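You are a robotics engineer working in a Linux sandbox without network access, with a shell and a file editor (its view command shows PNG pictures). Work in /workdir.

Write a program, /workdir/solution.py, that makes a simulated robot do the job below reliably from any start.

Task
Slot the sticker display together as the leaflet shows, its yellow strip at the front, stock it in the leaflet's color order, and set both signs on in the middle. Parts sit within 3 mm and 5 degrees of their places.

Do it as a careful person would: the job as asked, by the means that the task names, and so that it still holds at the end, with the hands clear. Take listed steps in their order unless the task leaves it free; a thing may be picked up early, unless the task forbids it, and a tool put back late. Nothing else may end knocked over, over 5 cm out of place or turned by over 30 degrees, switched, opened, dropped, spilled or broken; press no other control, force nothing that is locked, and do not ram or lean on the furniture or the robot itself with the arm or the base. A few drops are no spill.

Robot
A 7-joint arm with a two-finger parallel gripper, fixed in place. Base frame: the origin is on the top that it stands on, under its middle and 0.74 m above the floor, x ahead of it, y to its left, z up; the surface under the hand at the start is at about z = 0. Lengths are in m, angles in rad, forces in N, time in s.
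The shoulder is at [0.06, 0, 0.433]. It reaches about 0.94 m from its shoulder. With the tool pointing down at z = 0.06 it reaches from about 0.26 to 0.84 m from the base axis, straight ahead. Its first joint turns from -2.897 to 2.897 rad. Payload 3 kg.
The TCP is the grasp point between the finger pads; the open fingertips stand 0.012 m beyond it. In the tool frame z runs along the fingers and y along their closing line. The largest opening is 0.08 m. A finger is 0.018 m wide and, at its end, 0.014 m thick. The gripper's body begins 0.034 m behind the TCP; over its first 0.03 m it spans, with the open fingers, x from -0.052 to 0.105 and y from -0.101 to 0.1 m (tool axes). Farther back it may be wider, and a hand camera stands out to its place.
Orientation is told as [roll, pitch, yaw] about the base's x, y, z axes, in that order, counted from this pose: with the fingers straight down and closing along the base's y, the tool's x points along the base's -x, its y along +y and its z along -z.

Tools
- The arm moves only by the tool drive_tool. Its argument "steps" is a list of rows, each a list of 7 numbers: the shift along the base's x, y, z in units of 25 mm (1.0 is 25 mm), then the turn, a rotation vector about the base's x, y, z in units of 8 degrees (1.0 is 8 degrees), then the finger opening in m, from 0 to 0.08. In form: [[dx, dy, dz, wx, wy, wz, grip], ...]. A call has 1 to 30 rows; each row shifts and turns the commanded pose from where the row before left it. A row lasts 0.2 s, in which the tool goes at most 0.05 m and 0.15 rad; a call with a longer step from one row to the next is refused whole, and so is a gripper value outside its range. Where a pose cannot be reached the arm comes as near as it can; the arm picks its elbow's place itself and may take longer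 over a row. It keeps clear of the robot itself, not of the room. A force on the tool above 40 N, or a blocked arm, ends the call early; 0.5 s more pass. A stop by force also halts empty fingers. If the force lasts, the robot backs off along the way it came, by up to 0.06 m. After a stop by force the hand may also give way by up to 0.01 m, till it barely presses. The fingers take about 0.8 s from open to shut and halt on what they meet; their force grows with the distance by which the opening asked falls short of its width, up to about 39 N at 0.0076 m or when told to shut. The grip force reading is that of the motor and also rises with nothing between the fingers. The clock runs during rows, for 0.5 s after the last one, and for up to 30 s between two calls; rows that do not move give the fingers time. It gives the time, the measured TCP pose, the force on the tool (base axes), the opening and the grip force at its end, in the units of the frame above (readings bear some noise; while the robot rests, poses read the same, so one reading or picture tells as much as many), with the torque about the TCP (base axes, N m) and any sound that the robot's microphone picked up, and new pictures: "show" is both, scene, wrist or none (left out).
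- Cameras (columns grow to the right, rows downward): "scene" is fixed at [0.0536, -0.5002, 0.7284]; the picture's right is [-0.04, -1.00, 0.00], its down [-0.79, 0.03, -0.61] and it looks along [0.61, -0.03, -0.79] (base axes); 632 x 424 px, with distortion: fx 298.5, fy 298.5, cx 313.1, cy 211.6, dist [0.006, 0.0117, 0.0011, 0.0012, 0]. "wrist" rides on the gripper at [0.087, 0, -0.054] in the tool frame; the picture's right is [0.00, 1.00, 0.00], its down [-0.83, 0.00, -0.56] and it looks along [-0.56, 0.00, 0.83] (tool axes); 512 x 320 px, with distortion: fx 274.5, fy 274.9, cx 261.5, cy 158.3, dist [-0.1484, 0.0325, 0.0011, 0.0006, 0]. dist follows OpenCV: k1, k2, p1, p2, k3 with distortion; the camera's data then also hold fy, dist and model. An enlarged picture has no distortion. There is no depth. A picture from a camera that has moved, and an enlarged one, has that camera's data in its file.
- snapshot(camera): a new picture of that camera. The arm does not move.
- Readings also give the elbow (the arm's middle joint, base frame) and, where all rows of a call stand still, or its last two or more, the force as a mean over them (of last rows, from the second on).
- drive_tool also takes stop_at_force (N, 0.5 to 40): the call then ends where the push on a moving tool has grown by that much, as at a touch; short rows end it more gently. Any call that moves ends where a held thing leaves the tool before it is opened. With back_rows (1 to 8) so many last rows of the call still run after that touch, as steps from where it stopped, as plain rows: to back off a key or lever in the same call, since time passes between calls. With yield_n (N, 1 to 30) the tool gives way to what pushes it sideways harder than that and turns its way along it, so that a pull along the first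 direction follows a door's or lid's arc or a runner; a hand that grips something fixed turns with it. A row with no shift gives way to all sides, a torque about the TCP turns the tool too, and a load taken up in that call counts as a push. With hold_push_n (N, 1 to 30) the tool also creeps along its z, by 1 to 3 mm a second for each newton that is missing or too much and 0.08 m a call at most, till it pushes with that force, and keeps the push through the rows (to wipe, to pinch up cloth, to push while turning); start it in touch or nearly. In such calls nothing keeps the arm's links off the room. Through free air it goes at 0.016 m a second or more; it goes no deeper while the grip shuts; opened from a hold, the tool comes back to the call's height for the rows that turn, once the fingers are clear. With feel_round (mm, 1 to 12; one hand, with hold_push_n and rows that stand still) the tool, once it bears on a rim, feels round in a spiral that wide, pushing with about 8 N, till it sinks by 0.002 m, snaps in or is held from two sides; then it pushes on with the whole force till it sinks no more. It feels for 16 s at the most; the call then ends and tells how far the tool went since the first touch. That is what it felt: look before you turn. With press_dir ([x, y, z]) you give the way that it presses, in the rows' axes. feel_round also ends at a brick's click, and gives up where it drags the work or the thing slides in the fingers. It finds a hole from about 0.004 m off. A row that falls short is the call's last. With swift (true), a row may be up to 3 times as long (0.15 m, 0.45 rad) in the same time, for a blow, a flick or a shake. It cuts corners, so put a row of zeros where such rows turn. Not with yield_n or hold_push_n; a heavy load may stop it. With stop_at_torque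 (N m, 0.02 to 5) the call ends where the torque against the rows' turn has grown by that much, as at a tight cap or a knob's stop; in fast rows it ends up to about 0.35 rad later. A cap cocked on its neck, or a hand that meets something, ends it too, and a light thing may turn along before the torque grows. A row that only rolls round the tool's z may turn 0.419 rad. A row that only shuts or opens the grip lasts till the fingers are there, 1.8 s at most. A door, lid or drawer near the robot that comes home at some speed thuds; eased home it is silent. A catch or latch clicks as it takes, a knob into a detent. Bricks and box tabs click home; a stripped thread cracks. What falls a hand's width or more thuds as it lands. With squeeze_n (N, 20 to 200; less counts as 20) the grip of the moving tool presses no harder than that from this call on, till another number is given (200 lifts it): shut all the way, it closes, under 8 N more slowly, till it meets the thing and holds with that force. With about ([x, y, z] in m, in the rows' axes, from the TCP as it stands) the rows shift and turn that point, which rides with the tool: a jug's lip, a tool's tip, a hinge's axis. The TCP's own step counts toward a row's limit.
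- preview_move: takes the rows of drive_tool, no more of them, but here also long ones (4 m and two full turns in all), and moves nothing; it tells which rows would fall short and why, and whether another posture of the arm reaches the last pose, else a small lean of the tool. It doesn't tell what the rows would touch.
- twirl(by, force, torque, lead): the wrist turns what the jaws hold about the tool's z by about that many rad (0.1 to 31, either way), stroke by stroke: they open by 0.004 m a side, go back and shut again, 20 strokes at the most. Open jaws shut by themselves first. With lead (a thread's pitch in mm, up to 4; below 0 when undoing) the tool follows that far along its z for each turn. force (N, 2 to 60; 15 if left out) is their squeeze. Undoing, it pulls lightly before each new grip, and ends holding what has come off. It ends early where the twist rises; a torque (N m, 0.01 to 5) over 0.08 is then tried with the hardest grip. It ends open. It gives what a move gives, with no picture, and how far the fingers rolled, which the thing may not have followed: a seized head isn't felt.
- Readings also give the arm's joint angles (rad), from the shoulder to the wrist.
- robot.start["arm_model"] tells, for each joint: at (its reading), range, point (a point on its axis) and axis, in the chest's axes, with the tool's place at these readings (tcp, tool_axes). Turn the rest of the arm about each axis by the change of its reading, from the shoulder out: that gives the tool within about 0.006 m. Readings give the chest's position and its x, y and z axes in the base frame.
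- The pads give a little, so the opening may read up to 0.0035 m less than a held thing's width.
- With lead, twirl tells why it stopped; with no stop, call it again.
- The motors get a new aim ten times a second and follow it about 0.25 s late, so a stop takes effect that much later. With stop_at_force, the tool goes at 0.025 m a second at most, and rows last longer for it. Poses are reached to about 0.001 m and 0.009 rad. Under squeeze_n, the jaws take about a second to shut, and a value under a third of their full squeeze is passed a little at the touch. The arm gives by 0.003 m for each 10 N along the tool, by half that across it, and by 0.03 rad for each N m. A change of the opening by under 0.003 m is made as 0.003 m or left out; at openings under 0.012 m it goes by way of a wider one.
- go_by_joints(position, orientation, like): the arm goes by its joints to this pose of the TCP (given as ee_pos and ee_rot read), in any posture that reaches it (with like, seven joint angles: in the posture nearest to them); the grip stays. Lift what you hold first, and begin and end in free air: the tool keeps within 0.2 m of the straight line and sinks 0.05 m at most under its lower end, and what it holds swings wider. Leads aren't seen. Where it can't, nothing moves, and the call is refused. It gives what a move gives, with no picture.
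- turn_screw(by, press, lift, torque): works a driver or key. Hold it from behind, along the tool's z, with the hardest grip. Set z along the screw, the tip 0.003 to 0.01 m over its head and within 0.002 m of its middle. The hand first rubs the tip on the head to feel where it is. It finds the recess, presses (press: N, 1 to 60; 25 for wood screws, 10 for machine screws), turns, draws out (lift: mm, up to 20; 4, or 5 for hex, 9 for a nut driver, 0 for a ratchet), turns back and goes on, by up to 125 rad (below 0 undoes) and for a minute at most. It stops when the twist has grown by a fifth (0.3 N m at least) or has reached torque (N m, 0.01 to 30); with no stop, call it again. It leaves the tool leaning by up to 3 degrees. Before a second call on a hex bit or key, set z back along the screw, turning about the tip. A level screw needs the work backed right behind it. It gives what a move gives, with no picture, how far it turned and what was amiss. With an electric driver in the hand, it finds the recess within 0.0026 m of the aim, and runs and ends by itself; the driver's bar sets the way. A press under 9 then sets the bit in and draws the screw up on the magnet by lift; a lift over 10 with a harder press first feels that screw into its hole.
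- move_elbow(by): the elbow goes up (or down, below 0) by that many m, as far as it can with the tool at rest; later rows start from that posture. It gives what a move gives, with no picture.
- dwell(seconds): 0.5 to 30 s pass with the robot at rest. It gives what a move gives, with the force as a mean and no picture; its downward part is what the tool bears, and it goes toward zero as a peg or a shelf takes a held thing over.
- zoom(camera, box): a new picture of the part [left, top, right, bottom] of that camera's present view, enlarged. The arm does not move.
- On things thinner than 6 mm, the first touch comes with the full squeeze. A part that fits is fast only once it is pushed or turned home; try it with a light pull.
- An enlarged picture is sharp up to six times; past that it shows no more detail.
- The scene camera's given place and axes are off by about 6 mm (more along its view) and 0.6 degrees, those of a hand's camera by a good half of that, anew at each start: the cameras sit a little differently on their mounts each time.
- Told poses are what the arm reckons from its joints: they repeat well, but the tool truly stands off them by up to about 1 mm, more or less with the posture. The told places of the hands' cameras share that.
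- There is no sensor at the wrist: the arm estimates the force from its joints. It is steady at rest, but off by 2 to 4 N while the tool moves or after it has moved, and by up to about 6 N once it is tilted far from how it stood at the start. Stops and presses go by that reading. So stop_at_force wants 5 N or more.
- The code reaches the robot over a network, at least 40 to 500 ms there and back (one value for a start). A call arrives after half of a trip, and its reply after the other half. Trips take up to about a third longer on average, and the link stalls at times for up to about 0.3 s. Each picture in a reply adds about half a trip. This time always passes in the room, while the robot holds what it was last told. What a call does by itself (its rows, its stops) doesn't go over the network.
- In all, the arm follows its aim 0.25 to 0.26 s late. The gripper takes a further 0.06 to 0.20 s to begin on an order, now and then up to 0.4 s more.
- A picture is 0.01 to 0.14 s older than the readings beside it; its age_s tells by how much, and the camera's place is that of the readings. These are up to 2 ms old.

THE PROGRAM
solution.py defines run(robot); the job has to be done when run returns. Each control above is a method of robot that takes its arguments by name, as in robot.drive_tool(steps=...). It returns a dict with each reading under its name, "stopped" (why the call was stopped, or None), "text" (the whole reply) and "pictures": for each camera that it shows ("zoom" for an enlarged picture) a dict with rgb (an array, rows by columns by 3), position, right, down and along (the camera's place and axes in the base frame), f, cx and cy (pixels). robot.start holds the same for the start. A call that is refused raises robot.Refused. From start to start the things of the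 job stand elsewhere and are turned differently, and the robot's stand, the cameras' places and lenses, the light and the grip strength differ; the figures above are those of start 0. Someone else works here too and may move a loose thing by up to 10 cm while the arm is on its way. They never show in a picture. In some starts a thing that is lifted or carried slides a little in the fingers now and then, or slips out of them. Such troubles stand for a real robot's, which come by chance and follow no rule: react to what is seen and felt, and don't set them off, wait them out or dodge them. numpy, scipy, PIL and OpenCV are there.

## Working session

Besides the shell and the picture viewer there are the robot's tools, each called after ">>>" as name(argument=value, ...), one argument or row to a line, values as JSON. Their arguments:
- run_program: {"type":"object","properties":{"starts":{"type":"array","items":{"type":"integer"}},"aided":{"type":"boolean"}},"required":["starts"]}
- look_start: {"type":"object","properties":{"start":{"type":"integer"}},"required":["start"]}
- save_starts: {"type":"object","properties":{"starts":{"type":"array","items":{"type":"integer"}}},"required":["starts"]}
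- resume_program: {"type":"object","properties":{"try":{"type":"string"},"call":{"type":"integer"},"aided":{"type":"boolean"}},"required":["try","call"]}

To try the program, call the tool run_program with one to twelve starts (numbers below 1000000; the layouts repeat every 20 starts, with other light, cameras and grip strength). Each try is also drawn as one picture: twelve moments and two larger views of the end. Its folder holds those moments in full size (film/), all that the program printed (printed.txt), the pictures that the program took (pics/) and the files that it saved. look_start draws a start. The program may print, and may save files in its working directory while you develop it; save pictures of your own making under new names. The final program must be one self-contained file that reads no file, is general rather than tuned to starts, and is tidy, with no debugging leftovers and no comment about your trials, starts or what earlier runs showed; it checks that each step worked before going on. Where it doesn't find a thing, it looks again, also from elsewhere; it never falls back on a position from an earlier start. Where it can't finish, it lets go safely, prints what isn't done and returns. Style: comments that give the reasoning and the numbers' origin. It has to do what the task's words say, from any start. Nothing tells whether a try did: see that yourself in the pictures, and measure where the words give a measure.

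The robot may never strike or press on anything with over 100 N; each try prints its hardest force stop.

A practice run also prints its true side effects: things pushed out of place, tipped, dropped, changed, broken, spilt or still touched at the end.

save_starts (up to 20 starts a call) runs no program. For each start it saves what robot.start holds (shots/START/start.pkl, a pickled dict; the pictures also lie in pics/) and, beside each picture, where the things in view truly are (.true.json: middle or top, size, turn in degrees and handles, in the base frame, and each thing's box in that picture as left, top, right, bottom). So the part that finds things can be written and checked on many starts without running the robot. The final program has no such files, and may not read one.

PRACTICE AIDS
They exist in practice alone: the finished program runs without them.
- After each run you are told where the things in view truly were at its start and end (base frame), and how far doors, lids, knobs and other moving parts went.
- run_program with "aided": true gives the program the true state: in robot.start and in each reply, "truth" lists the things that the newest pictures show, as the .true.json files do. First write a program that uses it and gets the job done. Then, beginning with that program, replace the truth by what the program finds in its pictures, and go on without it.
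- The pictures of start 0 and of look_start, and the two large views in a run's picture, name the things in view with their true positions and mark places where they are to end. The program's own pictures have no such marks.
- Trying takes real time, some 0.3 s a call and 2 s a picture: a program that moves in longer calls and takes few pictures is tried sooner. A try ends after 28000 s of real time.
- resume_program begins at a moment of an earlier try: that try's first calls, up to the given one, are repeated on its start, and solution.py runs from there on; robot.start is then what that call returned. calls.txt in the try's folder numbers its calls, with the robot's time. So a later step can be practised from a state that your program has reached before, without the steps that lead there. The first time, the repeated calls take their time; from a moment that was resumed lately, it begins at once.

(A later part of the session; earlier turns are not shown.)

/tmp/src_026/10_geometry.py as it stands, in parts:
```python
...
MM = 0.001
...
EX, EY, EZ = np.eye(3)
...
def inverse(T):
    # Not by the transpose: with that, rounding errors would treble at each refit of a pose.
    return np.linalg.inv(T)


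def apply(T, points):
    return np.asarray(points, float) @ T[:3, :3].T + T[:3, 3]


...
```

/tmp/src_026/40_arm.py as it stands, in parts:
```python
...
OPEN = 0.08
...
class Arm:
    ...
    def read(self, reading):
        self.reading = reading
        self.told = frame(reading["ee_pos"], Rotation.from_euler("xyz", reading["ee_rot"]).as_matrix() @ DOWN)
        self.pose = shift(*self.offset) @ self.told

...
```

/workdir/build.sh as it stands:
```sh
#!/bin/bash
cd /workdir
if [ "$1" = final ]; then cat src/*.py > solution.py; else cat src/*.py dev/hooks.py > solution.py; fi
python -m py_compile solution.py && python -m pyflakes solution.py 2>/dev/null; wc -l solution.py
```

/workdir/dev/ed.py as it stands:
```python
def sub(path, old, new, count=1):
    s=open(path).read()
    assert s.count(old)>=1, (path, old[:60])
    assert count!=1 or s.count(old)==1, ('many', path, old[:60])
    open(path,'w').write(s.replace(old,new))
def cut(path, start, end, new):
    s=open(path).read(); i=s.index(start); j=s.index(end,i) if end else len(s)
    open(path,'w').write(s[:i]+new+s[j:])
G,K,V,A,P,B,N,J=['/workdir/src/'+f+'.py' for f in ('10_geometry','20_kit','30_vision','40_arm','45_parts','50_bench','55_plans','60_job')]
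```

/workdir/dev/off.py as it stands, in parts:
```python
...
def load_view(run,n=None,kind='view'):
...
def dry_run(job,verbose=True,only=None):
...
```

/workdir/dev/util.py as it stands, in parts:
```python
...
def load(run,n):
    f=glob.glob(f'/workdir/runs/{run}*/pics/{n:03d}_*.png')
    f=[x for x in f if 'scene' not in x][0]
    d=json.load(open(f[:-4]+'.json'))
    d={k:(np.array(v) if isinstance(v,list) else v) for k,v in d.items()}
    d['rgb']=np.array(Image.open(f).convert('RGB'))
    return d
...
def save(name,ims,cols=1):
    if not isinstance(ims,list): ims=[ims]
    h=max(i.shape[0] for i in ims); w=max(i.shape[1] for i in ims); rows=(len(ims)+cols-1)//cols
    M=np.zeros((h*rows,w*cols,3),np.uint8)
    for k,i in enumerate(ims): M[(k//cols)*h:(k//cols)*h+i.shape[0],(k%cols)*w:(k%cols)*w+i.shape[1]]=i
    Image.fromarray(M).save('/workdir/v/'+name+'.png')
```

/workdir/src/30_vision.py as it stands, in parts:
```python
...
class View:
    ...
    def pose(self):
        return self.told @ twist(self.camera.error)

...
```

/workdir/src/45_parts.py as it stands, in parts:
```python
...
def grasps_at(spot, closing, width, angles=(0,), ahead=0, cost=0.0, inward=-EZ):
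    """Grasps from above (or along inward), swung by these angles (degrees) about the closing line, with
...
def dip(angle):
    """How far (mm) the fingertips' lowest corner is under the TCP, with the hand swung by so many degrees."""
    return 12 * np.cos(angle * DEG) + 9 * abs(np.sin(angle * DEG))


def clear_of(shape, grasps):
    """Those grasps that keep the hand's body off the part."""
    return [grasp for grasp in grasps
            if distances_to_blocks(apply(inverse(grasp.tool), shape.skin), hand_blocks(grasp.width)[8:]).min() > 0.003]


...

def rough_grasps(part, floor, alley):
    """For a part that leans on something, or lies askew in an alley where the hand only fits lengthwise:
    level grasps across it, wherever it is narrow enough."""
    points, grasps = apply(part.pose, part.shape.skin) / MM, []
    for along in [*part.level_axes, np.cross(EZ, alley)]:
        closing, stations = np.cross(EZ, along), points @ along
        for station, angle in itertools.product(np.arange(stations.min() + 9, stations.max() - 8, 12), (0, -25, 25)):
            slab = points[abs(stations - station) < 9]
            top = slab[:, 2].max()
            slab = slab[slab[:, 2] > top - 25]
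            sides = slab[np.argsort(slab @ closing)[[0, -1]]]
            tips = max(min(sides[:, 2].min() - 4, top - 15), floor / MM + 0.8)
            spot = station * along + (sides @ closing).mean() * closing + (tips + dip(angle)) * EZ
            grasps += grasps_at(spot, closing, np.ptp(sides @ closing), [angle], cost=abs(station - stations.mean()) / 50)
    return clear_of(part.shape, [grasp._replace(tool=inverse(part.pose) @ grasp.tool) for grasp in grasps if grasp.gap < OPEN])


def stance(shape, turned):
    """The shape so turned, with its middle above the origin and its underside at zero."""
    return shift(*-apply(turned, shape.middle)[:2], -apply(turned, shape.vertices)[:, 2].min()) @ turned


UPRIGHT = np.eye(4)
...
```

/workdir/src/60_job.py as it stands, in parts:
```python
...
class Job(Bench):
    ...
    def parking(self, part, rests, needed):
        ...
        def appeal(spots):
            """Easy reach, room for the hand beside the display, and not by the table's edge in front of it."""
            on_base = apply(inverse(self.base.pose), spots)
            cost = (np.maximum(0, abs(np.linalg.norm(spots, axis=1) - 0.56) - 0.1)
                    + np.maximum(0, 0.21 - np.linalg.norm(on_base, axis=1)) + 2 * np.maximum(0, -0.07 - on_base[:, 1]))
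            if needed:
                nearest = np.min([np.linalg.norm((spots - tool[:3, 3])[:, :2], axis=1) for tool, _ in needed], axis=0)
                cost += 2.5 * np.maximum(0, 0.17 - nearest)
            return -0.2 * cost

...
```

>>> resume_program(
  try="026_start97",
  call=226,
)

```text
start 97: the program ran to its end; ended at 817 s after 93 calls; force stops 0; side effects: none; picture: runs/027_start97/film.png
truly, at the start (base frame, m): low step middle [0.15, -0.28, 0.021], turned 0.0 degrees; high step middle [0.15, -0.22, 0.033], turned 0.0 degrees; stepped side middle [0.29, -0.248, 0.06], turned 0.0 degrees; stepped side middle [0.355, -0.248, 0.06], turned 0.0 degrees; slotted rail middle [0.15, -0.505, 0.02], turned 0.0 degrees; slotted rail middle [0.15, -0.45, 0.02], turned 0.0 degrees; slotted rail middle [0.15, -0.395, 0.02], turned 0.0 degrees; back panel middle [0.15, -0.34, 0.032], turned 0.0 degrees; red sticker box middle [0.621, -0.503, 0.041], turned 101.0 degrees; orange sticker box middle [0.723, -0.199, 0.041], turned 57.0 degrees; yellow sticker box middle [0.75, -0.28, 0.041], turned -96.0 degrees; green sticker box middle [0.635, -0.398, 0.041], turned 139.0 degrees; teal sticker box middle [0.719, -0.452, 0.041], turned 11.0 degrees; blue sticker box middle [0.54, -0.308, 0.041], turned -105.0 degrees; purple sticker box middle [0.554, -0.368, 0.041], turned 42.0 degrees; pink sticker box middle [0.591, -0.28, 0.041], turned 163.0 degrees
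truly, at the end (base frame, m): low step middle [0.4, -0.388, 0.039], turned 0.0 degrees; high step middle [0.4, -0.363, 0.051], turned 0.0 degrees; stepped side middle [0.475, -0.385, 0.07], turned 0.0 degrees; stepped side middle [0.326, -0.385, 0.07], turned 0.0 degrees; slotted rail middle [0.401, -0.397, 0.062], turned 0.0 degrees; slotted rail middle [0.401, -0.422, 0.038], turned 0.0 degrees; slotted rail middle [0.401, -0.373, 0.086], turned 0.0 degrees; back panel middle [0.4, -0.348, 0.098], turned 0.0 degrees; red sticker box middle [0.621, -0.503, 0.041], turned 101.0 degrees; orange sticker box middle [0.723, -0.199, 0.041], turned 57.0 degrees; yellow sticker box middle [0.75, -0.28, 0.041], turned -96.0 degrees; green sticker box middle [0.635, -0.398, 0.041], turned 139.0 degrees; teal sticker box middle [0.719, -0.452, 0.041], turned 11.0 degrees; blue sticker box middle [0.54, -0.308, 0.041], turned -105.0 degrees; purple sticker box middle [0.554, -0.368, 0.041], turned 42.0 degrees; pink sticker box middle [0.591, -0.28, 0.041], turned 163.0 degrees
Not in place: yellow box, orange box, red box, blue box, teal box, green box, brown box, pink box, purple box.
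```

```bash
cd /workdir && cut -c1-170 runs/027_start97/log.txt | grep -v "display\|inspect" | head -70
```

```text
[226    0s] RESUMED /workdir/runs/026_start97 226 542.9 [0.063, 0.227, -0.639, 2.505, 0.175, 0.499, 2.016]
[226    0s] CFG /workdir/runs/027_start97 None
[226    0s] HEADER SIGN real 450 cpu 2 j3 -0.6
[237  587s]   STUDIED header sign True [1.17, 1.64, 1.31] at (-6 96 -0) up [ 0.13  0.97 -0.21] 
[239  594s]   seek header sign False False 
[241  597s]   last look 1.65 (-0.2 -0.0 -0.2)(0.0 0.1 -0.0) 
[245  604s]   took header sign (0 11 8) w 30 open 36 gap 29.4 lean 35 roll 0 price 6.40 r 0.51 
[248  618s]   held merit 1.36 (0.2 0.0 0.3)(0.0 0.0 -0.0) gap 29.4 
[249  622s]   lower h=0.1 off (1.0 0.0) F (0 -2 3)  
[251  626s]   parked at (-223 167 -13) up [ 0.  1. -0.]
[251  626s] HEADER SIGN real 535 cpu 11 j3 0.5
[256  643s]   last look 1.67 (-0.3 -0.0 -0.1)(-0.0 -0.0 0.0) 
[260  650s]   took header sign (-30 13 49) w 62 open 77 gap 61.1 lean 45 roll 0 price 6.19 r 0.31 
[264  667s]   held merit 1.61 (-0.5 -0.0 -0.1)(0.1 0.1 -0.1) gap 61.1 
[265  671s]   lower h=0.5 off (0.5 0.5) F (-0 1 3)  
[267  675s]   parked at (-210 56 46) up [-1.   0.2  0. ]
[267  675s] HEADER SIGN real 579 cpu 14 j3 0.6
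[275  704s]   STUDIED header sign True [0.35, 1.61, 0.48] at (-250 71 41) up [-0.9   0.43  0.  ] 
[279  714s]   last look 1.42 (0.0 0.1 -0.0)(-0.1 0.1 0.0) 
[282  720s]   took header sign (-48 0 82) w 3 open 24 gap 2.6 lean 50 roll 0 price 6.20 r 0.31 
[285  732s]   held merit 1.13 (0.1 0.0 0.1)(-0.1 -0.1 0.0) gap 2.6 
[285  732s]   track orange box False merit 0.84 (-0.0 0.0 0.0)(0.0 0.0 -0.0) 
[285  732s]   LOST orange box
[285  732s]   seek orange box False False 
[286  736s]   lower h=0.2 off (-0.3 -0.7) F (1 -1 3)  
[288  740s]   parked at (-233 107 -18) up [0. 0. 1.]
[288  740s] HEADER SIGN real 641 cpu 19 j3 0.8
[290  744s]   seek orange box True (723.3 -199.3 40.5) 
[292  751s]   unwound [-1.414, -0.675, 1.21, 2.189, 0.651, 1.292, -0.497] [0.002, -0.188, 0.002, 2.234, -0.007, 1.091, 0.005]
[299  774s]   STUDIED orange box True [1.51, 1.51, 1.52] at (323 186 14) up [ 0. -0.  1.] 
[303  784s]   last look 1.46 (0.1 0.2 0.0)(0.0 0.0 0.0) 
[306  790s]   took header sign (0 0 76) w 3 open 24 gap 2.9 lean 2 roll 0 price 3.02 r 0.32 
[308  795s]   held merit 1.38 (-0.1 -0.0 0.1)(0.1 0.0 0.0) gap 2.9 
[309  800s]   lower h=0.4 off (1.0 -0.3) F (-1 -0 2)  
[312  804s] REVIEW
[316  811s]   RECOVER None
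[319  817s] END real 717
```

>>> resume_program(
  try="026_start94",
  call=179,
)

```text
start 94: the program ran to its end; ended at 457 s after 42 calls; force stops 0; side effects: none; picture: runs/028_start94/film.png
truly, at the start (base frame, m): low step middle [0.25, -0.13, 0.021], turned 0.0 degrees; high step middle [0.25, -0.07, 0.033], turned 0.0 degrees; stepped side middle [0.39, -0.098, 0.06], turned 0.0 degrees; stepped side middle [0.455, -0.098, 0.06], turned 0.0 degrees; slotted rail middle [0.25, -0.355, 0.02], turned 0.0 degrees; slotted rail middle [0.25, -0.3, 0.02], turned 0.0 degrees; slotted rail middle [0.25, -0.245, 0.02], turned 0.0 degrees; back panel middle [0.25, -0.19, 0.032], turned 0.0 degrees; red sticker box middle [0.87, -0.315, 0.041], turned -10.0 degrees; orange sticker box middle [0.735, -0.278, 0.041], turned 153.0 degrees; yellow sticker box middle [0.637, -0.107, 0.041], turned 153.0 degrees; green sticker box middle [0.749, -0.151, 0.041], turned -60.0 degrees; teal sticker box middle [0.837, -0.361, 0.041], turned -38.0 degrees; blue sticker box middle [0.627, -0.263, 0.041], turned 89.0 degrees; purple sticker box middle [0.746, -0.219, 0.041], turned -104.0 degrees; pink sticker box middle [0.682, -0.347, 0.041], turned -58.0 degrees
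truly, at the end (base frame, m): low step middle [0.5, -0.238, 0.039], turned 0.0 degrees; high step middle [0.5, -0.213, 0.051], turned 0.0 degrees; stepped side middle [0.426, -0.235, 0.07], turned 0.0 degrees; stepped side middle [0.575, -0.236, 0.07], turned 0.0 degrees; slotted rail middle [0.5, -0.272, 0.038], turned 0.0 degrees; slotted rail middle [0.5, -0.248, 0.062], turned 0.0 degrees; slotted rail middle [0.5, -0.223, 0.086], turned 0.0 degrees; back panel middle [0.5, -0.198, 0.098], turned 0.0 degrees; red sticker box middle [0.87, -0.315, 0.041], turned -10.0 degrees; orange sticker box middle [0.735, -0.278, 0.041], turned 153.0 degrees; yellow sticker box middle [0.637, -0.107, 0.041], turned 153.0 degrees; green sticker box middle [0.749, -0.151, 0.041], turned -60.0 degrees; teal sticker box middle [0.837, -0.361, 0.041], turned -38.0 degrees; blue sticker box middle [0.627, -0.263, 0.041], turned 89.0 degrees; purple sticker box middle [0.746, -0.219, 0.041], turned -104.0 degrees; pink sticker box middle [0.682, -0.347, 0.041], turned -58.0 degrees
Not in place: yellow box, orange box, red box, blue box, teal box, green box, brown box, pink box, purple box.
```

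>>> resume_program(
  try="026_start91",
  call=94,
)

```text
start 91: the program ran to its end; ended at 661 s after 126 calls; force stops 2, the hardest at 40 N; side effects: none; picture: runs/029_start91/film.png
truly, at the start (base frame, m): low step middle [0.375, -0.233, 0.021], turned 45.0 degrees; high step middle [0.332, -0.191, 0.033], turned 45.0 degrees; stepped side middle [0.451, -0.112, 0.06], turned 45.0 degrees; stepped side middle [0.497, -0.066, 0.06], turned 45.0 degrees; slotted rail middle [0.534, -0.393, 0.02], turned 45.0 degrees; slotted rail middle [0.495, -0.354, 0.02], turned 45.0 degrees; slotted rail middle [0.456, -0.315, 0.02], turned 45.0 degrees; back panel middle [0.417, -0.276, 0.032], turned 45.0 degrees; red sticker box middle [0.838, 0.256, 0.009], turned -56.0 degrees; orange sticker box middle [0.787, -0.081, 0.041], turned 7.0 degrees; yellow sticker box middle [0.718, -0.211, 0.041], turned 28.0 degrees; green sticker box middle [0.867, -0.058, 0.041], turned 61.0 degrees; teal sticker box middle [0.755, -0.154, 0.041], turned -84.0 degrees; blue sticker box middle [0.706, -0.006, 0.041], turned -178.0 degrees; purple sticker box middle [0.763, 0.21, 0.041], turned 143.0 degrees; pink sticker box middle [0.682, 0.182, 0.041], turned 113.0 degrees
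truly, at the end (base frame, m): low step middle [0.644, -0.142, 0.039], turned 41.0 degrees; high step middle [0.628, -0.123, 0.051], turned 41.0 degrees; stepped side middle [0.582, -0.193, 0.07], turned 41.0 degrees; stepped side middle [0.885, 0.096, 0.012], turned 145.0 degrees; slotted rail middle [0.534, -0.393, 0.02], turned 45.0 degrees; slotted rail middle [0.495, -0.354, 0.02], turned 45.0 degrees; slotted rail middle [0.456, -0.315, 0.02], turned 45.0 degrees; back panel middle [0.417, -0.276, 0.032], turned 45.0 degrees; red sticker box middle [0.838, 0.256, 0.009], turned -56.0 degrees; orange sticker box middle [0.787, -0.081, 0.041], turned 7.0 degrees; yellow sticker box middle [0.718, -0.211, 0.041], turned 28.0 degrees; green sticker box middle [0.412, -0.183, 0.041], turned 60.0 degrees; teal sticker box middle [0.759, -0.159, 0.041], turned -87.0 degrees; blue sticker box middle [0.706, 0.034, 0.018], turned -180.0 degrees; purple sticker box middle [0.763, 0.21, 0.041], turned 143.0 degrees; pink sticker box middle [0.682, 0.182, 0.041], turned 113.0 degrees
The right side is given up for now: the arm fell 5 mm and 0 degrees short (None).
Not in place: right side, front rail, middle rail, rear rail, back panel, small sign, yellow box, orange box, red box, blue box, teal box, green box, brown box, pink box, purple box, header sign.
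```

```bash
cd /workdir && cut -c1-150 runs/028_start94/log.txt | grep -v "display\|inspect" | head -30; echo; cut -c1-230 runs/029_start91/log.txt | grep -v "inspect" | head -90; python3 - <<'E'
from PIL import Image
import glob
ims=[]
for r in ('027_start97','028_start94'):
    f=sorted(glob.glob(f'/workdir/runs/{r}/pics/*zoom*.png'))[-1]; ims.append(Image.open(f).convert('RGB').rotate(180))
W=sum(i.width for i in ims); o=Image.new('RGB',(W,ims[0].height)); x=0
for i in ims: o.paste(i,(x,0)); x+=i.width
o.save('/workdir/v/a.png')
E
```

```text
[179    0s] RESUMED /workdir/runs/026_start94 179 373.2 [-0.386, 0.166, -0.033, 2.464, 0.003, 0.515, -0.414]
[179    0s] CFG /workdir/runs/028_start94 None
[179    0s] HEADER SIGN real 368 cpu 2 j3 -0.0
[181  376s]   seek header sign False False 
[188  398s]   STUDIED header sign True [0.65, 1.32] at (13 45 57) up [ 0.68 -0.    0.73] 
[193  409s]   last look 1.41 (-0.4 -0.1 0.4)(-0.0 0.0 -0.0) 
[196  414s]   took header sign (48 0 82) w 3 open 24 gap 3.1 lean 2 roll 0 price 5.21 r 0.55 
[198  418s]   held merit 1.56 (0.9 -0.1 1.3)(-0.0 -3.4 -0.0) gap 3.1 
[199  422s]   lower h=-0.1 off (0.6 1.0) F (-1 2 3)  
[201  425s]   parked at (-82 -114 -18) up [0. 0. 1.]
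[201  425s] HEADER SIGN real 426 cpu 6 j3 -0.2
[205  429s]   last look 1.33 (0.3 0.4 0.0)(0.0 0.0 -0.0) 
[208  434s]   took header sign (0 0 76) w 3 open 24 gap 3.1 lean 0 roll 0 price 3.02 r 0.54 
[210  438s]   held merit 1.34 (-0.1 -0.0 0.0)(0.0 -0.0 0.1) gap 3.1 
[211  443s]   lower h=0.2 off (0.7 0.2) F (-0 -1 3)  
[214  446s] REVIEW
[218  453s]   RECOVER None
[221  457s] END real 469

[ 94    0s] RESUMED /workdir/runs/026_start91 94 244.8 [1.105, 0.6, -1.124, 2.297, 0.756, 0.756, 1.66]
[ 94    0s] CFG /workdir/runs/029_start91 None
[ 94    0s] RIGHT SIDE real 229 cpu 2 j3 -1.1
[ 96  258s]   unwound [2.093, 0.339, -2.173, 2.22, 0.305, 1.133, -0.239] [0.028, -0.182, -0.028, 2.227, -0.009, 1.094, 0.005]
[ 99  266s]   display False share 0.78 (-0.2 -0.1 0.3)(0.0 0.0 -0.1)
[107  297s]   STUDIED right side True [0.88, 1.78] at (7 105 -0) up [-0.06  1.   -0.07] 
[111  309s]   last look 1.68 (-0.2 0.0 0.3)(0.0 -0.1 0.0) 
[114  316s]   took right side (26 2 81) w 48 open 55 gap 33.5 lean 0 roll 0 price 4.99 r 0.53 
[116  323s]   held merit -0.26 (0.4 -0.0 -3.2)(-0.0 0.5 -0.0) gap 25.7 
[116  323s]   track blue box False merit 0.78 (0.0 -0.0 0.0)(0.0 -0.0 0.0) 
[116  323s]   LOST blue box
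[116  323s]   seek blue box False False 
[117  330s]   lower h=-5.9 off (-0.1 -1.1) F (-0 -1 0)  
[119  334s]   parked at (312 23 3) up [-0.1  1.  -0.1]
[119  334s] TROUBLE in advance : it cannot be gripped squarely
[119  334s]   RECOVER None
[121  338s] RIGHT SIDE real 339 cpu 9 j3 0.1
[128  361s]   STUDIED right side True [1.71, 1.16] at (286 31 -15) up [ 0.  1. -0.] 
[130  370s]   seek blue box True (705.6 33.3 17.7) 
[137  394s]   STUDIED blue box True [1.63, 1.63, 1.63] at (173 60 -9) up [ 0.  1. -0.] 
[137  394s]   plan right side cpu 2.8 right side
[140  411s]   seek brown box False False 
[140  411s]   plan right side cpu 3.0 right side
[142  417s]   last look -0.05 (-0.0 0.0 0.0)(0.0 0.0 -0.0) 
[142  417s] TROUBLE in close_in : it is not where it was seen
[142  417s]   RECOVER None
[144  423s] RIGHT SIDE real 414 cpu 20 j3 0.3
[151  450s]   STUDIED right side True [1.67, 0.17] at (305 -45 -15) up [ 0.  1. -0.] 
[155  461s]   last look 1.63 (-0.4 0.4 0.0)(0.0 0.0 0.7) 
[159  468s]   held merit 1.49 (0.6 -0.1 -0.1)(0.1 0.1 -0.1) gap 45.6 
[159  468s]   took green box (0 0 60) w 46 open 64 gap 45.6 lean 15 roll 0 price 3.84 r 0.87 
[161  476s]   held merit 1.42 (0.4 0.0 0.0)(0.0 -0.4 -0.0) gap 45.6 
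[162  481s]   lower h=0.0 off (0.6 0.4) F (-2 -3 -0)  
[164  485s]   parked at (-188 112 -18) up [0. 0. 1.]
[164  485s] RIGHT SIDE real 484 cpu 25 j3 -0.0
[168  493s]   last look 1.73 (-0.3 0.0 -0.1)(0.0 0.2 -0.0) 
[170  497s] STOPPED stopped in row 1: the force on the tool passed its limit at 40 N (the readings are from after the stop); the commanded pose is now the measured one | time_s: 497.4 ee_pos: [0.8749, 0.0362, 0.0305] ee_rot: [0.0,
[170  497s] TROUBLE in take : the fingers closed to 0 mm
[170  497s]   RECOVER None
[172  502s] RIGHT SIDE real 507 cpu 27 j3 0.2
[179  525s]   STUDIED right side True [1.75, 1.74] at (312 -40 -15) up [ 0.  1. -0.] 
[185  548s]   last look 1.58 (0.1 -0.0 -0.1)(0.0 0.0 -0.0) 
[187  553s] TROUBLE in take : the fingers closed to 0 mm
[187  553s]   RECOVER None
[189  558s] RIGHT SIDE real 559 cpu 29 j3 0.6
[197  590s]   STUDIED right side True [1.71, 1.71] at (332 -26 -15) up [0. 1. 0.] 
[201  603s]   last look 1.69 (-0.1 0.0 -0.1)(0.0 0.1 0.0) 
[203  607s] STOPPED stopped in row 1: the force on the tool passed its limit at 40 N (the readings are from after the stop); the commanded pose is now the measured one | time_s: 606.7 ee_pos: [0.8768, 0.0686, 0.0305] ee_rot: [0.00
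[203  607s] TROUBLE in take : the fingers closed to 0 mm
[203  607s]   RECOVER None
[205  613s] RIGHT SIDE real 609 cpu 32 j3 0.1
[212  636s]   STUDIED right side True [1.74, 1.74] at (343 -22 -15) up [0. 1. 0.] 
[215  655s] TROUBLE in move : the arm fell 5 mm and 0 degrees short (None)
[215  655s]    goal (878.8 81.1 149.7) text time_s: 654.6 ee_pos: [0.8783, 0.084, 0.146] ee_rot: [-0.001, 0.437, -3.084] contact_force: [0.0, -1.7, -0.7] torque: [0.24, 0.08, -0.12] finger_gap: 0.08 grasp_force: 0.1 joint angles: 
[215  655s]   RECOVER None
[217  657s]   RECOVER None
[220  661s] END real 645
```

View /workdir/v/a.png

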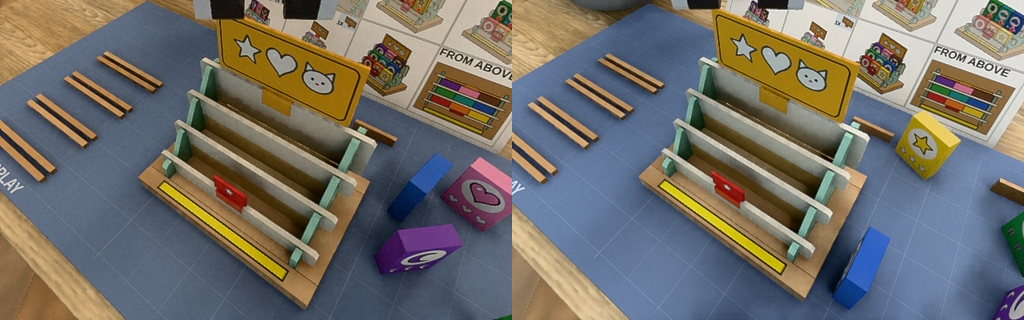

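```bash
cd /workdir && sed -n '1,3p' runs/029_start91/calls.txt | cut -c1-200; grep -E "^(16[7-9]|170|18[5-7]) " runs/029_start91/calls.txt | cut -c1-400; ls runs/029_start91/view* | xargs -n1 basename | tr '\n' ' '; python3 dev/off.py 029_start91 1 3 111 116 128 140 142 168
```

```text
1 1.9 s zoom
2 5.1 s drive_tool
3 5.5 s zoom
167 493.1 s drive_tool
168 493.6 s zoom
169 495.7 s drive_tool
170 497.4 s drive_tool
185 548.3 s zoom
186 550.8 s drive_tool
187 552.8 s drive_tool
view099.pkl view102.pkl view104.pkl view107.pkl view109.pkl view111.pkl view116.pkl view123.pkl view125.pkl view128.pkl view130.pkl view132.pkl view134.pkl view137.pkl view140.pkl view142.pkl view146.pkl view148.pkl view151.pkl view153.pkl view155.pkl view159.pkl view161.pkl view166.pkl view168.pkl view174.pkl view176.pkl view179.pkl view183.pkl view185.pkl view192.pkl view194.pkl view197.pkl view199.pkl view201.pkl view207.pkl view209.pkl view212.pkl 
```

View /workdir/v/a.png

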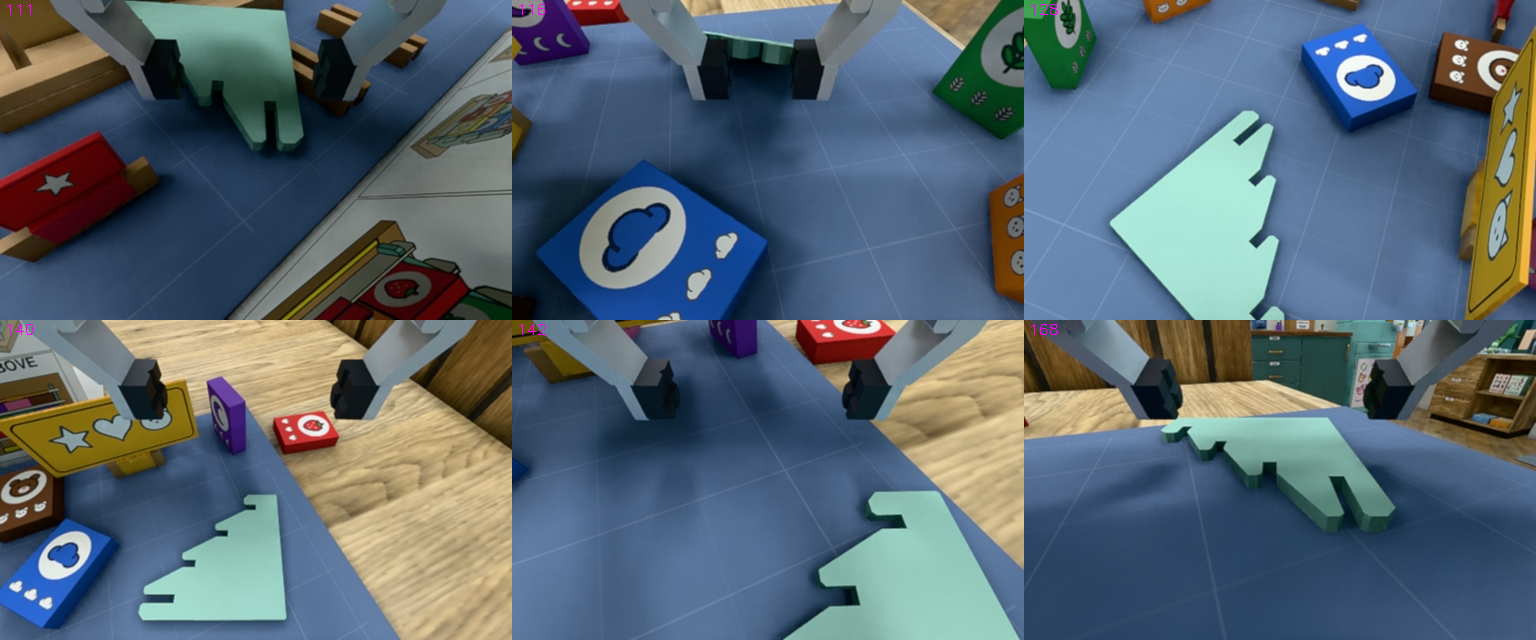

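```bash
cd /workdir && cat > /tmp/e.py <<'E'
exec(open('/workdir/dev/ed.py').read())
cut(P,'def rough_grasps(','def stance(','''def rough_grasps(part, floor, alley):
    """For a part that leans on something, or lies askew in an alley where the hand only fits lengthwise:
    level grasps across it, wherever it is narrow enough. It would swing from one far off its middle,
    and creep out of one where it tapers."""
    points, grasps = apply(part.pose, part.shape.skin) / MM, []
    for along in [*part.level_axes, np.cross(EZ, alley)]:
        closing, stations = np.cross(EZ, along), points @ along
        for station, angle in itertools.product(np.arange(stations.min() + 9, stations.max() - 8, 12), (0, -25, 25)):
            slab = points[abs(stations - station) < 9]      # as wide as a finger
            top = slab[:, 2].max()
            slab = slab[slab[:, 2] > top - 25]
            sides = slab[np.argsort(slab @ closing)[[0, -1]]]
            tips = min(sides[:, 2].min() - 4, top - 15)
            spot = station * along + (sides @ closing).mean() * closing + (max(tips, floor / MM + 0.8) + dip(angle)) * EZ
            halves = np.array_split(slab[np.argsort(slab @ along)] @ closing, 2)
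            cost = abs(station - stations.mean()) / 50 + abs(np.ptp(halves[0]) - np.ptp(halves[1])) / 9
            grasps += [grasp._replace(tool=inverse(part.pose) @ grasp.tool, face=part.pose[2, :3] if tips < floor / MM else None)
                       for grasp in grasps_at(spot, closing, np.ptp(sides @ closing), [angle], cost=cost) if grasp.gap < OPEN]
    return clear_of(part.shape, grasps)


''')
sub(J,"cost = (np.maximum(0, abs(np.linalg.norm(spots, axis=1) - 0.56) - 0.1)","cost = (3 * np.maximum(0, abs(np.linalg.norm(spots, axis=1) - 0.56) - 0.12)")
E
python3 /tmp/e.py; cat > /tmp/t3.py <<'E'
import sys; sys.argv=sys.argv[:1]
exec(open('/tmp/fl.py').read())
for run,n,name in (('026_start91',94,'right side'),('029_start91',164,'right side')):
    job,_=load_view(run,n,'state'); print(run); dry_run(job,True,name)
E
python3 /tmp/t3.py
```

```text
026_start91
   right side |  DUMP(196 91 3)[-0.1  1.  -0.1] (43 1 92) w 34 lean 0 0 roll 0 price 3.59 open 41 t 1.1
   right side | brown box MAT(12 142 -18)[0. 0. 1.] (0 0 60) w 46 lean 0 0 roll 0 price 0.50 open 64 t 1.1
   right side | orange box MAT(-118 -98 -18)[0. 0. 1.] (0 0 60) w 17 lean 0 0 roll 0 price 0.61 open 35 t 1.2
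   right side | blue box MAT(-348 -28 -18)[0. 0. 1.] (0 0 60) w 17 lean 0 0 roll 0 price 0.69 open 35 t 1.5
   right side |  MAT(-169 99 32)[-1.  0.  0.] (-20 13 27) w 54 lean 42 45 roll 0 price 2.98 open 68 t 1.0
   right side |  MAT(-298 92 -18)[0. 0. 1.] (-6 0 46) w 6 lean 45 45 roll 0 price 2.96 open 24 t 0.4
   right side |   (22 0 76) w 6 lean 0 0 roll 0 price 0.37 open 24 t 0.0
029_start91
   right side |  DUMP(320 4 -15)[ 0.  1. -0.] (23 12 69) w 54 lean 25 25 roll 0 price 2.91 open 72 t 0.9
   right side |  MAT(312 -60 -15)[0. 1. 0.] (-20 12 27) w 54 lean 25 25 roll 0 price 3.55 open 62 t 2.5
   right side |  MAT(-249 89 32)[-1.  0.  0.] (-20 13 27) w 54 lean 45 45 roll 0 price 3.06 open 67 t 0.9
   right side |  MAT(-298 112 -18)[0. 0. 1.] (-6 0 46) w 6 lean 45 45 roll 0 price 3.02 open 24 t 0.5
   right side |   (22 0 76) w 6 lean 0 0 roll 0 price 0.15 open 24 t 0.0
```

```bash
cd /workdir && ./build.sh
```

```text
2499 solution.py
```

>>> resume_program(
  try="026_start91",
  call=94,
)

```text
start 91: the program ran to its end; ended at 571 s after 104 calls; force stops 0; side effects: none; picture: runs/030_start91/film.png
truly, at the start (base frame, m): low step middle [0.375, -0.233, 0.021], turned 45.0 degrees; high step middle [0.332, -0.191, 0.033], turned 45.0 degrees; stepped side middle [0.451, -0.112, 0.06], turned 45.0 degrees; stepped side middle [0.497, -0.066, 0.06], turned 45.0 degrees; slotted rail middle [0.534, -0.393, 0.02], turned 45.0 degrees; slotted rail middle [0.495, -0.354, 0.02], turned 45.0 degrees; slotted rail middle [0.456, -0.315, 0.02], turned 45.0 degrees; back panel middle [0.417, -0.276, 0.032], turned 45.0 degrees; red sticker box middle [0.838, 0.256, 0.009], turned -56.0 degrees; orange sticker box middle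 [0.787, -0.081, 0.041], turned 7.0 degrees; yellow sticker box middle [0.718, -0.211, 0.041], turned 28.0 degrees; green sticker box middle [0.867, -0.058, 0.041], turned 61.0 degrees; teal sticker box middle [0.755, -0.154, 0.041], turned -84.0 degrees; blue sticker box middle [0.706, -0.006, 0.041], turned -178.0 degrees; purple sticker box middle [0.763, 0.21, 0.041], turned 143.0 degrees; pink sticker box middle [0.682, 0.182, 0.041], turned 113.0 degrees
truly, at the end (base frame, m): low step middle [0.631, -0.139, 0.039], turned 47.0 degrees; high step middle [0.613, -0.122, 0.051], turned 46.0 degrees; stepped side middle [0.574, -0.195, 0.07], turned 46.0 degrees; stepped side middle [0.544, -0.073, 0.026], turned -90.0 degrees; slotted rail middle [0.534, -0.393, 0.02], turned 45.0 degrees; slotted rail middle [0.495, -0.354, 0.02], turned 45.0 degrees; slotted rail middle [0.456, -0.315, 0.02], turned 45.0 degrees; back panel middle [0.569, -0.272, 0.032], turned 120.0 degrees; red sticker box middle [0.838, 0.256, 0.009], turned -56.0 degrees; orange sticker box middle [0.787, -0.082, 0.041], turned 7.0 degrees; yellow sticker box middle [0.718, -0.212, 0.041], turned 28.0 degrees; green sticker box middle [0.867, -0.058, 0.041], turned 61.0 degrees; teal sticker box middle [0.755, -0.154, 0.041], turned -84.0 degrees; blue sticker box middle [0.706, -0.007, 0.041], turned -178.0 degrees; pink sticker box middle [0.682, 0.181, 0.041], turned 113.0 degrees; brown sticker box middle [0.661, 0.04, 0.041], turned 44.0 degrees
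The right side is given up for now: the arm fell 12 mm and 0 degrees short (stopped in row 4: the arm was blocked; the commanded pose is now the measured one).
Not in place: right side, front rail, middle rail, rear rail, back panel, small sign, yellow box, orange box, red box, blue box, teal box, green box, brown box, pink box, purple box, header sign.
```

```bash
cd /workdir; cut -c1-210 runs/030_start91/log.txt | grep -v "inspect\|RECOVER" | head -70; ls runs/030_start91/view* | xargs -n1 basename | sed 's/view//;s/.pkl//' | tr '\n' ' '
```

```text
[ 94    0s] RESUMED /workdir/runs/026_start91 94 244.8 [1.105, 0.6, -1.124, 2.297, 0.756, 0.756, 1.66]
[ 94    0s] CFG /workdir/runs/030_start91 None
[ 94    0s] RIGHT SIDE real 2 cpu 2 j3 -1.1
[ 96  258s]   unwound [2.096, 0.342, -2.176, 2.224, 0.311, 1.131, -0.241] [0.007, -0.185, -0.007, 2.231, -0.003, 1.089, 0.002]
[ 99  266s]   display False share 0.75 (-0.4 -0.0 0.3)(0.0 0.0 -0.1)
[107  298s]   STUDIED right side True [0.98, 1.78] at (7 104 -0) up [-0.06  1.   -0.07] 
[112  319s]   last look 1.72 (-0.1 0.0 0.1)(0.0 -0.1 0.0) 
[113  322s] STOPPED stopped in row 4: the arm was blocked; the commanded pose is now the measured one | time_s: 321.6 ee_pos: [0.5119, -0.0142, 0.0296] ee_rot: [0.0, -0.004, 2.358] contact_force: [0.7, -2.5, 0.
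[113  322s] TROUBLE in move : the arm fell 7 mm and 0 degrees short (stopped in row 4: the arm was blocked; the commanded pose is now the measured one)
[113  322s]    goal (511.5 -13.5 22.4) text time_s: 321.6 ee_pos: [0.5119, -0.0142, 0.0296] ee_rot: [0.0, -0.004, 2.358] contact_force: [0.7, -2.5, 0.3] torque: [0.29, 0.13, -0.05] finger_gap: 0.0402 grasp_forc
[115  326s] RIGHT SIDE real 68 cpu 7 j3 0.2
[117  329s]   display False share 0.79 (-0.5 -0.0 0.1)(0.0 0.0 0.1)
[125  361s]   STUDIED right side True [0.95, 1.8] at (7 104 -0) up [-0.06  1.   -0.07] 
[133  381s] TROUBLE in take : the fingers closed to 21 mm
[135  387s] RIGHT SIDE real 127 cpu 14 j3 0.1
[138  400s]   display False share 0.76 (-1.3 -5.8 -0.3)(-0.0 -0.0 1.4)
[146  431s]   STUDIED right side True [0.89, 1.72] at (-12 101 1) up [-0.06  1.   -0.04] 
[152  454s]   last look 1.57 (0.2 0.0 0.3)(-0.0 0.1 -0.0) 
[154  458s] TROUBLE in take : the fingers closed to 57 mm
[156  463s] RIGHT SIDE real 189 cpu 19 j3 0.3
[158  466s]   display False share 0.76 (-0.4 -0.2 0.1)(0.0 -0.0 0.0)
[166  497s]   STUDIED right side True [0.88, 1.73] at (-12 105 -0) up [-0.05  1.   -0.08] 
[166  497s]   plan right side cpu 3.3 back panel
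[168  506s]   plan right side cpu 3.0 back panel
[170  512s]   last look 1.75 (-0.8 0.1 0.0)(-0.0 0.0 -0.0) 
[173  518s]   took back panel (-12 0 42) w 5 open 24 gap 4.3 lean 0 roll 0 price 3.74 r 0.50 
[175  523s]   held merit 1.46 (0.0 0.0 0.4)(0.0 -0.2 0.0) gap 4.3 
[176  528s]   lower h=0.6 off (-0.8 -0.2) F (-1 2 0)  
[178  532s]   parked at (-137 -48 -18) up [0. 0. 1.]
[178  532s] RIGHT SIDE real 261 cpu 30 j3 -0.1
[181  539s] STOPPED stopped in row 5: the arm was blocked; the commanded pose is now the measured one | time_s: 539.4 ee_pos: [0.5488, -0.1013, 0.1074] ee_rot: [-0.094, -0.488, -0.524] contact_force: [0.8, -3.9
[181  539s] TROUBLE in move : the arm fell 46 mm and 0 degrees short (stopped in row 5: the arm was blocked; the commanded pose is now the measured one)
[181  539s]    goal (547.6 -100.7 61.8) text time_s: 539.4 ee_pos: [0.5488, -0.1013, 0.1074] ee_rot: [-0.094, -0.488, -0.524] contact_force: [0.8, -3.9, -0.1] torque: [0.41, 0.04, 0.02] finger_gap: 0.0667 grasp
[183  543s] RIGHT SIDE real 272 cpu 32 j3 -0.6
[186  549s] STOPPED stopped in row 5: the arm was blocked; the commanded pose is now the measured one | time_s: 549.1 ee_pos: [0.5482, -0.1005, 0.0677] ee_rot: [-0.095, -0.489, -0.532] contact_force: [0.8, -1.3
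[186  549s] TROUBLE in move : the arm fell 6 mm and 0 degrees short (stopped in row 5: the arm was blocked; the commanded pose is now the measured one)
[186  549s]    goal (547.6 -100.7 61.8) text time_s: 549.1 ee_pos: [0.5482, -0.1005, 0.0677] ee_rot: [-0.095, -0.489, -0.532] contact_force: [0.8, -1.3, 1.7] torque: [0.11, 0.13, 0.02] finger_gap: 0.0679 grasp_
[188  553s] RIGHT SIDE real 284 cpu 34 j3 -0.6
[192  560s]   last look 1.76 (-0.2 0.0 0.2)(-0.0 0.2 -0.0) 
[193  562s] STOPPED stopped in row 4: the arm was blocked; the commanded pose is now the measured one | time_s: 561.8 ee_pos: [0.5493, -0.1018, 0.0568] ee_rot: [-0.096, -0.485, -0.523] contact_force: [-0.2, -2.
[193  562s] TROUBLE in move : the arm fell 12 mm and 0 degrees short (stopped in row 4: the arm was blocked; the commanded pose is now the measured one)
[193  562s]    goal (546.9 -102.4 44.9) text time_s: 561.8 ee_pos: [0.5493, -0.1018, 0.0568] ee_rot: [-0.096, -0.485, -0.523] contact_force: [-0.2, -2.5, 0.6] torque: [0.26, -0.03, 0.12] finger_gap: 0.0679 gras
[198  570s] END real 299
099 102 104 107 110 112 117 120 122 125 127 129 131 138 141 143 146 150 152 158 161 163 166 168 170 175 180 185 190 192 
```

```bash
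cd /workdir && grep "   goal" runs/030_start91/log.txt | sed 's/.*goal/goal/' | cut -c1-620; echo; grep -l "was blocked" runs/*/log.txt | tr '\n' ' '; grep -h "was blocked" runs/02[2-9]*/log.txt | grep STOPPED | wc -l; python3 -c "
import pickle; s=pickle.load(open('/workdir/runs/030_start91/start.pkl','rb')); print(s['arm_model']['range'])"
```

```text
goal (511.5 -13.5 22.4) text time_s: 321.6 ee_pos: [0.5119, -0.0142, 0.0296] ee_rot: [0.0, -0.004, 2.358] contact_force: [0.7, -2.5, 0.3] torque: [0.29, 0.13, -0.05] finger_gap: 0.0402 grasp_force: 0.1 joint angles: [-0.143, 0.719, 0.033, 2.377, -0.401, 0.052, -2.075] elbow: [0.3278, -0.0361, 0.6171] joints allow a turn about the tool's z of: [5.411, -2.094] the forearm leant on something, up to 16 N chest position: [0.0001, 0.0, 0.433] chest axes: [[1.0, 0.0, 0.0], [0.0, 1.0, 0.0], [0.0, 0.0, 1.0]] stops so far: 1 stopped in row 4: the arm was blocked; the commanded pose is now the measured one
goal (547.6 -100.7 61.8) text time_s: 539.4 ee_pos: [0.5488, -0.1013, 0.1074] ee_rot: [-0.094, -0.488, -0.524] contact_force: [0.8, -3.9, -0.1] torque: [0.41, 0.04, 0.02] finger_gap: 0.0667 grasp_force: 0.0 joint angles: [0.452, 0.719, -0.518, 2.515, 0.073, -0.375, 0.579] elbow: [0.3141, 0.0779, 0.624] joints allow a turn about the tool's z of: [2.618, -5.411] the forearm leant on something, up to 56 N chest position: [0.0001, 0.0, 0.433] chest axes: [[1.0, 0.0, 0.0], [0.0, 1.0, 0.0], [0.0, 0.0, 1.0]] stops so far: 2 stopped in row 5: the arm was blocked; the commanded pose is now the measured one
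goal (547.6 -100.7 61.8) text time_s: 549.1 ee_pos: [0.5482, -0.1005, 0.0677] ee_rot: [-0.095, -0.489, -0.532] contact_force: [0.8, -1.3, 1.7] torque: [0.11, 0.13, 0.02] finger_gap: 0.0679 grasp_force: 0.0 joint angles: [0.405, 0.841, -0.456, 2.45, 0.099, -0.429, 0.606] elbow: [0.3361, 0.079, 0.589] joints allow a turn about the tool's z of: [2.443, -5.411] the forearm leant on something, up to 85 N chest position: [0.0001, 0.0, 0.433] chest axes: [[1.0, 0.0, 0.0], [0.0, 1.0, 0.0], [0.0, 0.0, 1.0]] stops so far: 3 stopped in row 5: the arm was blocked; the commanded pose is now the measured one
goal (546.9 -102.4 44.9) text time_s: 561.8 ee_pos: [0.5493, -0.1018, 0.0568] ee_rot: [-0.096, -0.485, -0.523] contact_force: [-0.2, -2.5, 0.6] torque: [0.26, -0.03, 0.12] finger_gap: 0.0679 grasp_force: 0.0 joint angles: [0.38, 0.871, -0.431, 2.428, 0.112, -0.442, 0.585] elbow: [0.3422, 0.076, 0.5793] joints allow a turn about the tool's z of: [2.269, -5.236] the forearm leant on something, up to 15 N chest position: [0.0001, 0.0, 0.433] chest axes: [[1.0, 0.0, 0.0], [0.0, 1.0, 0.0], [0.0, 0.0, 1.0]] stops so far: 4 stopped in row 4: the arm was blocked; the commanded pose is now the measured one

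runs/018_start45/log.txt runs/018_start54/log.txt runs/019_start67/log.txt runs/019_start71/log.txt runs/023_start71/log.txt runs/023_start73/log.txt runs/030_start91/log.txt 2
[[-2.86234, 2.86234], [-1.72788, 1.72788], [-2.86234, 2.86234], [0.10472, 3.03687], [-2.86234, 2.86234], [-0.57596, 3.12414], [-3.64774, 2.07694]]
```

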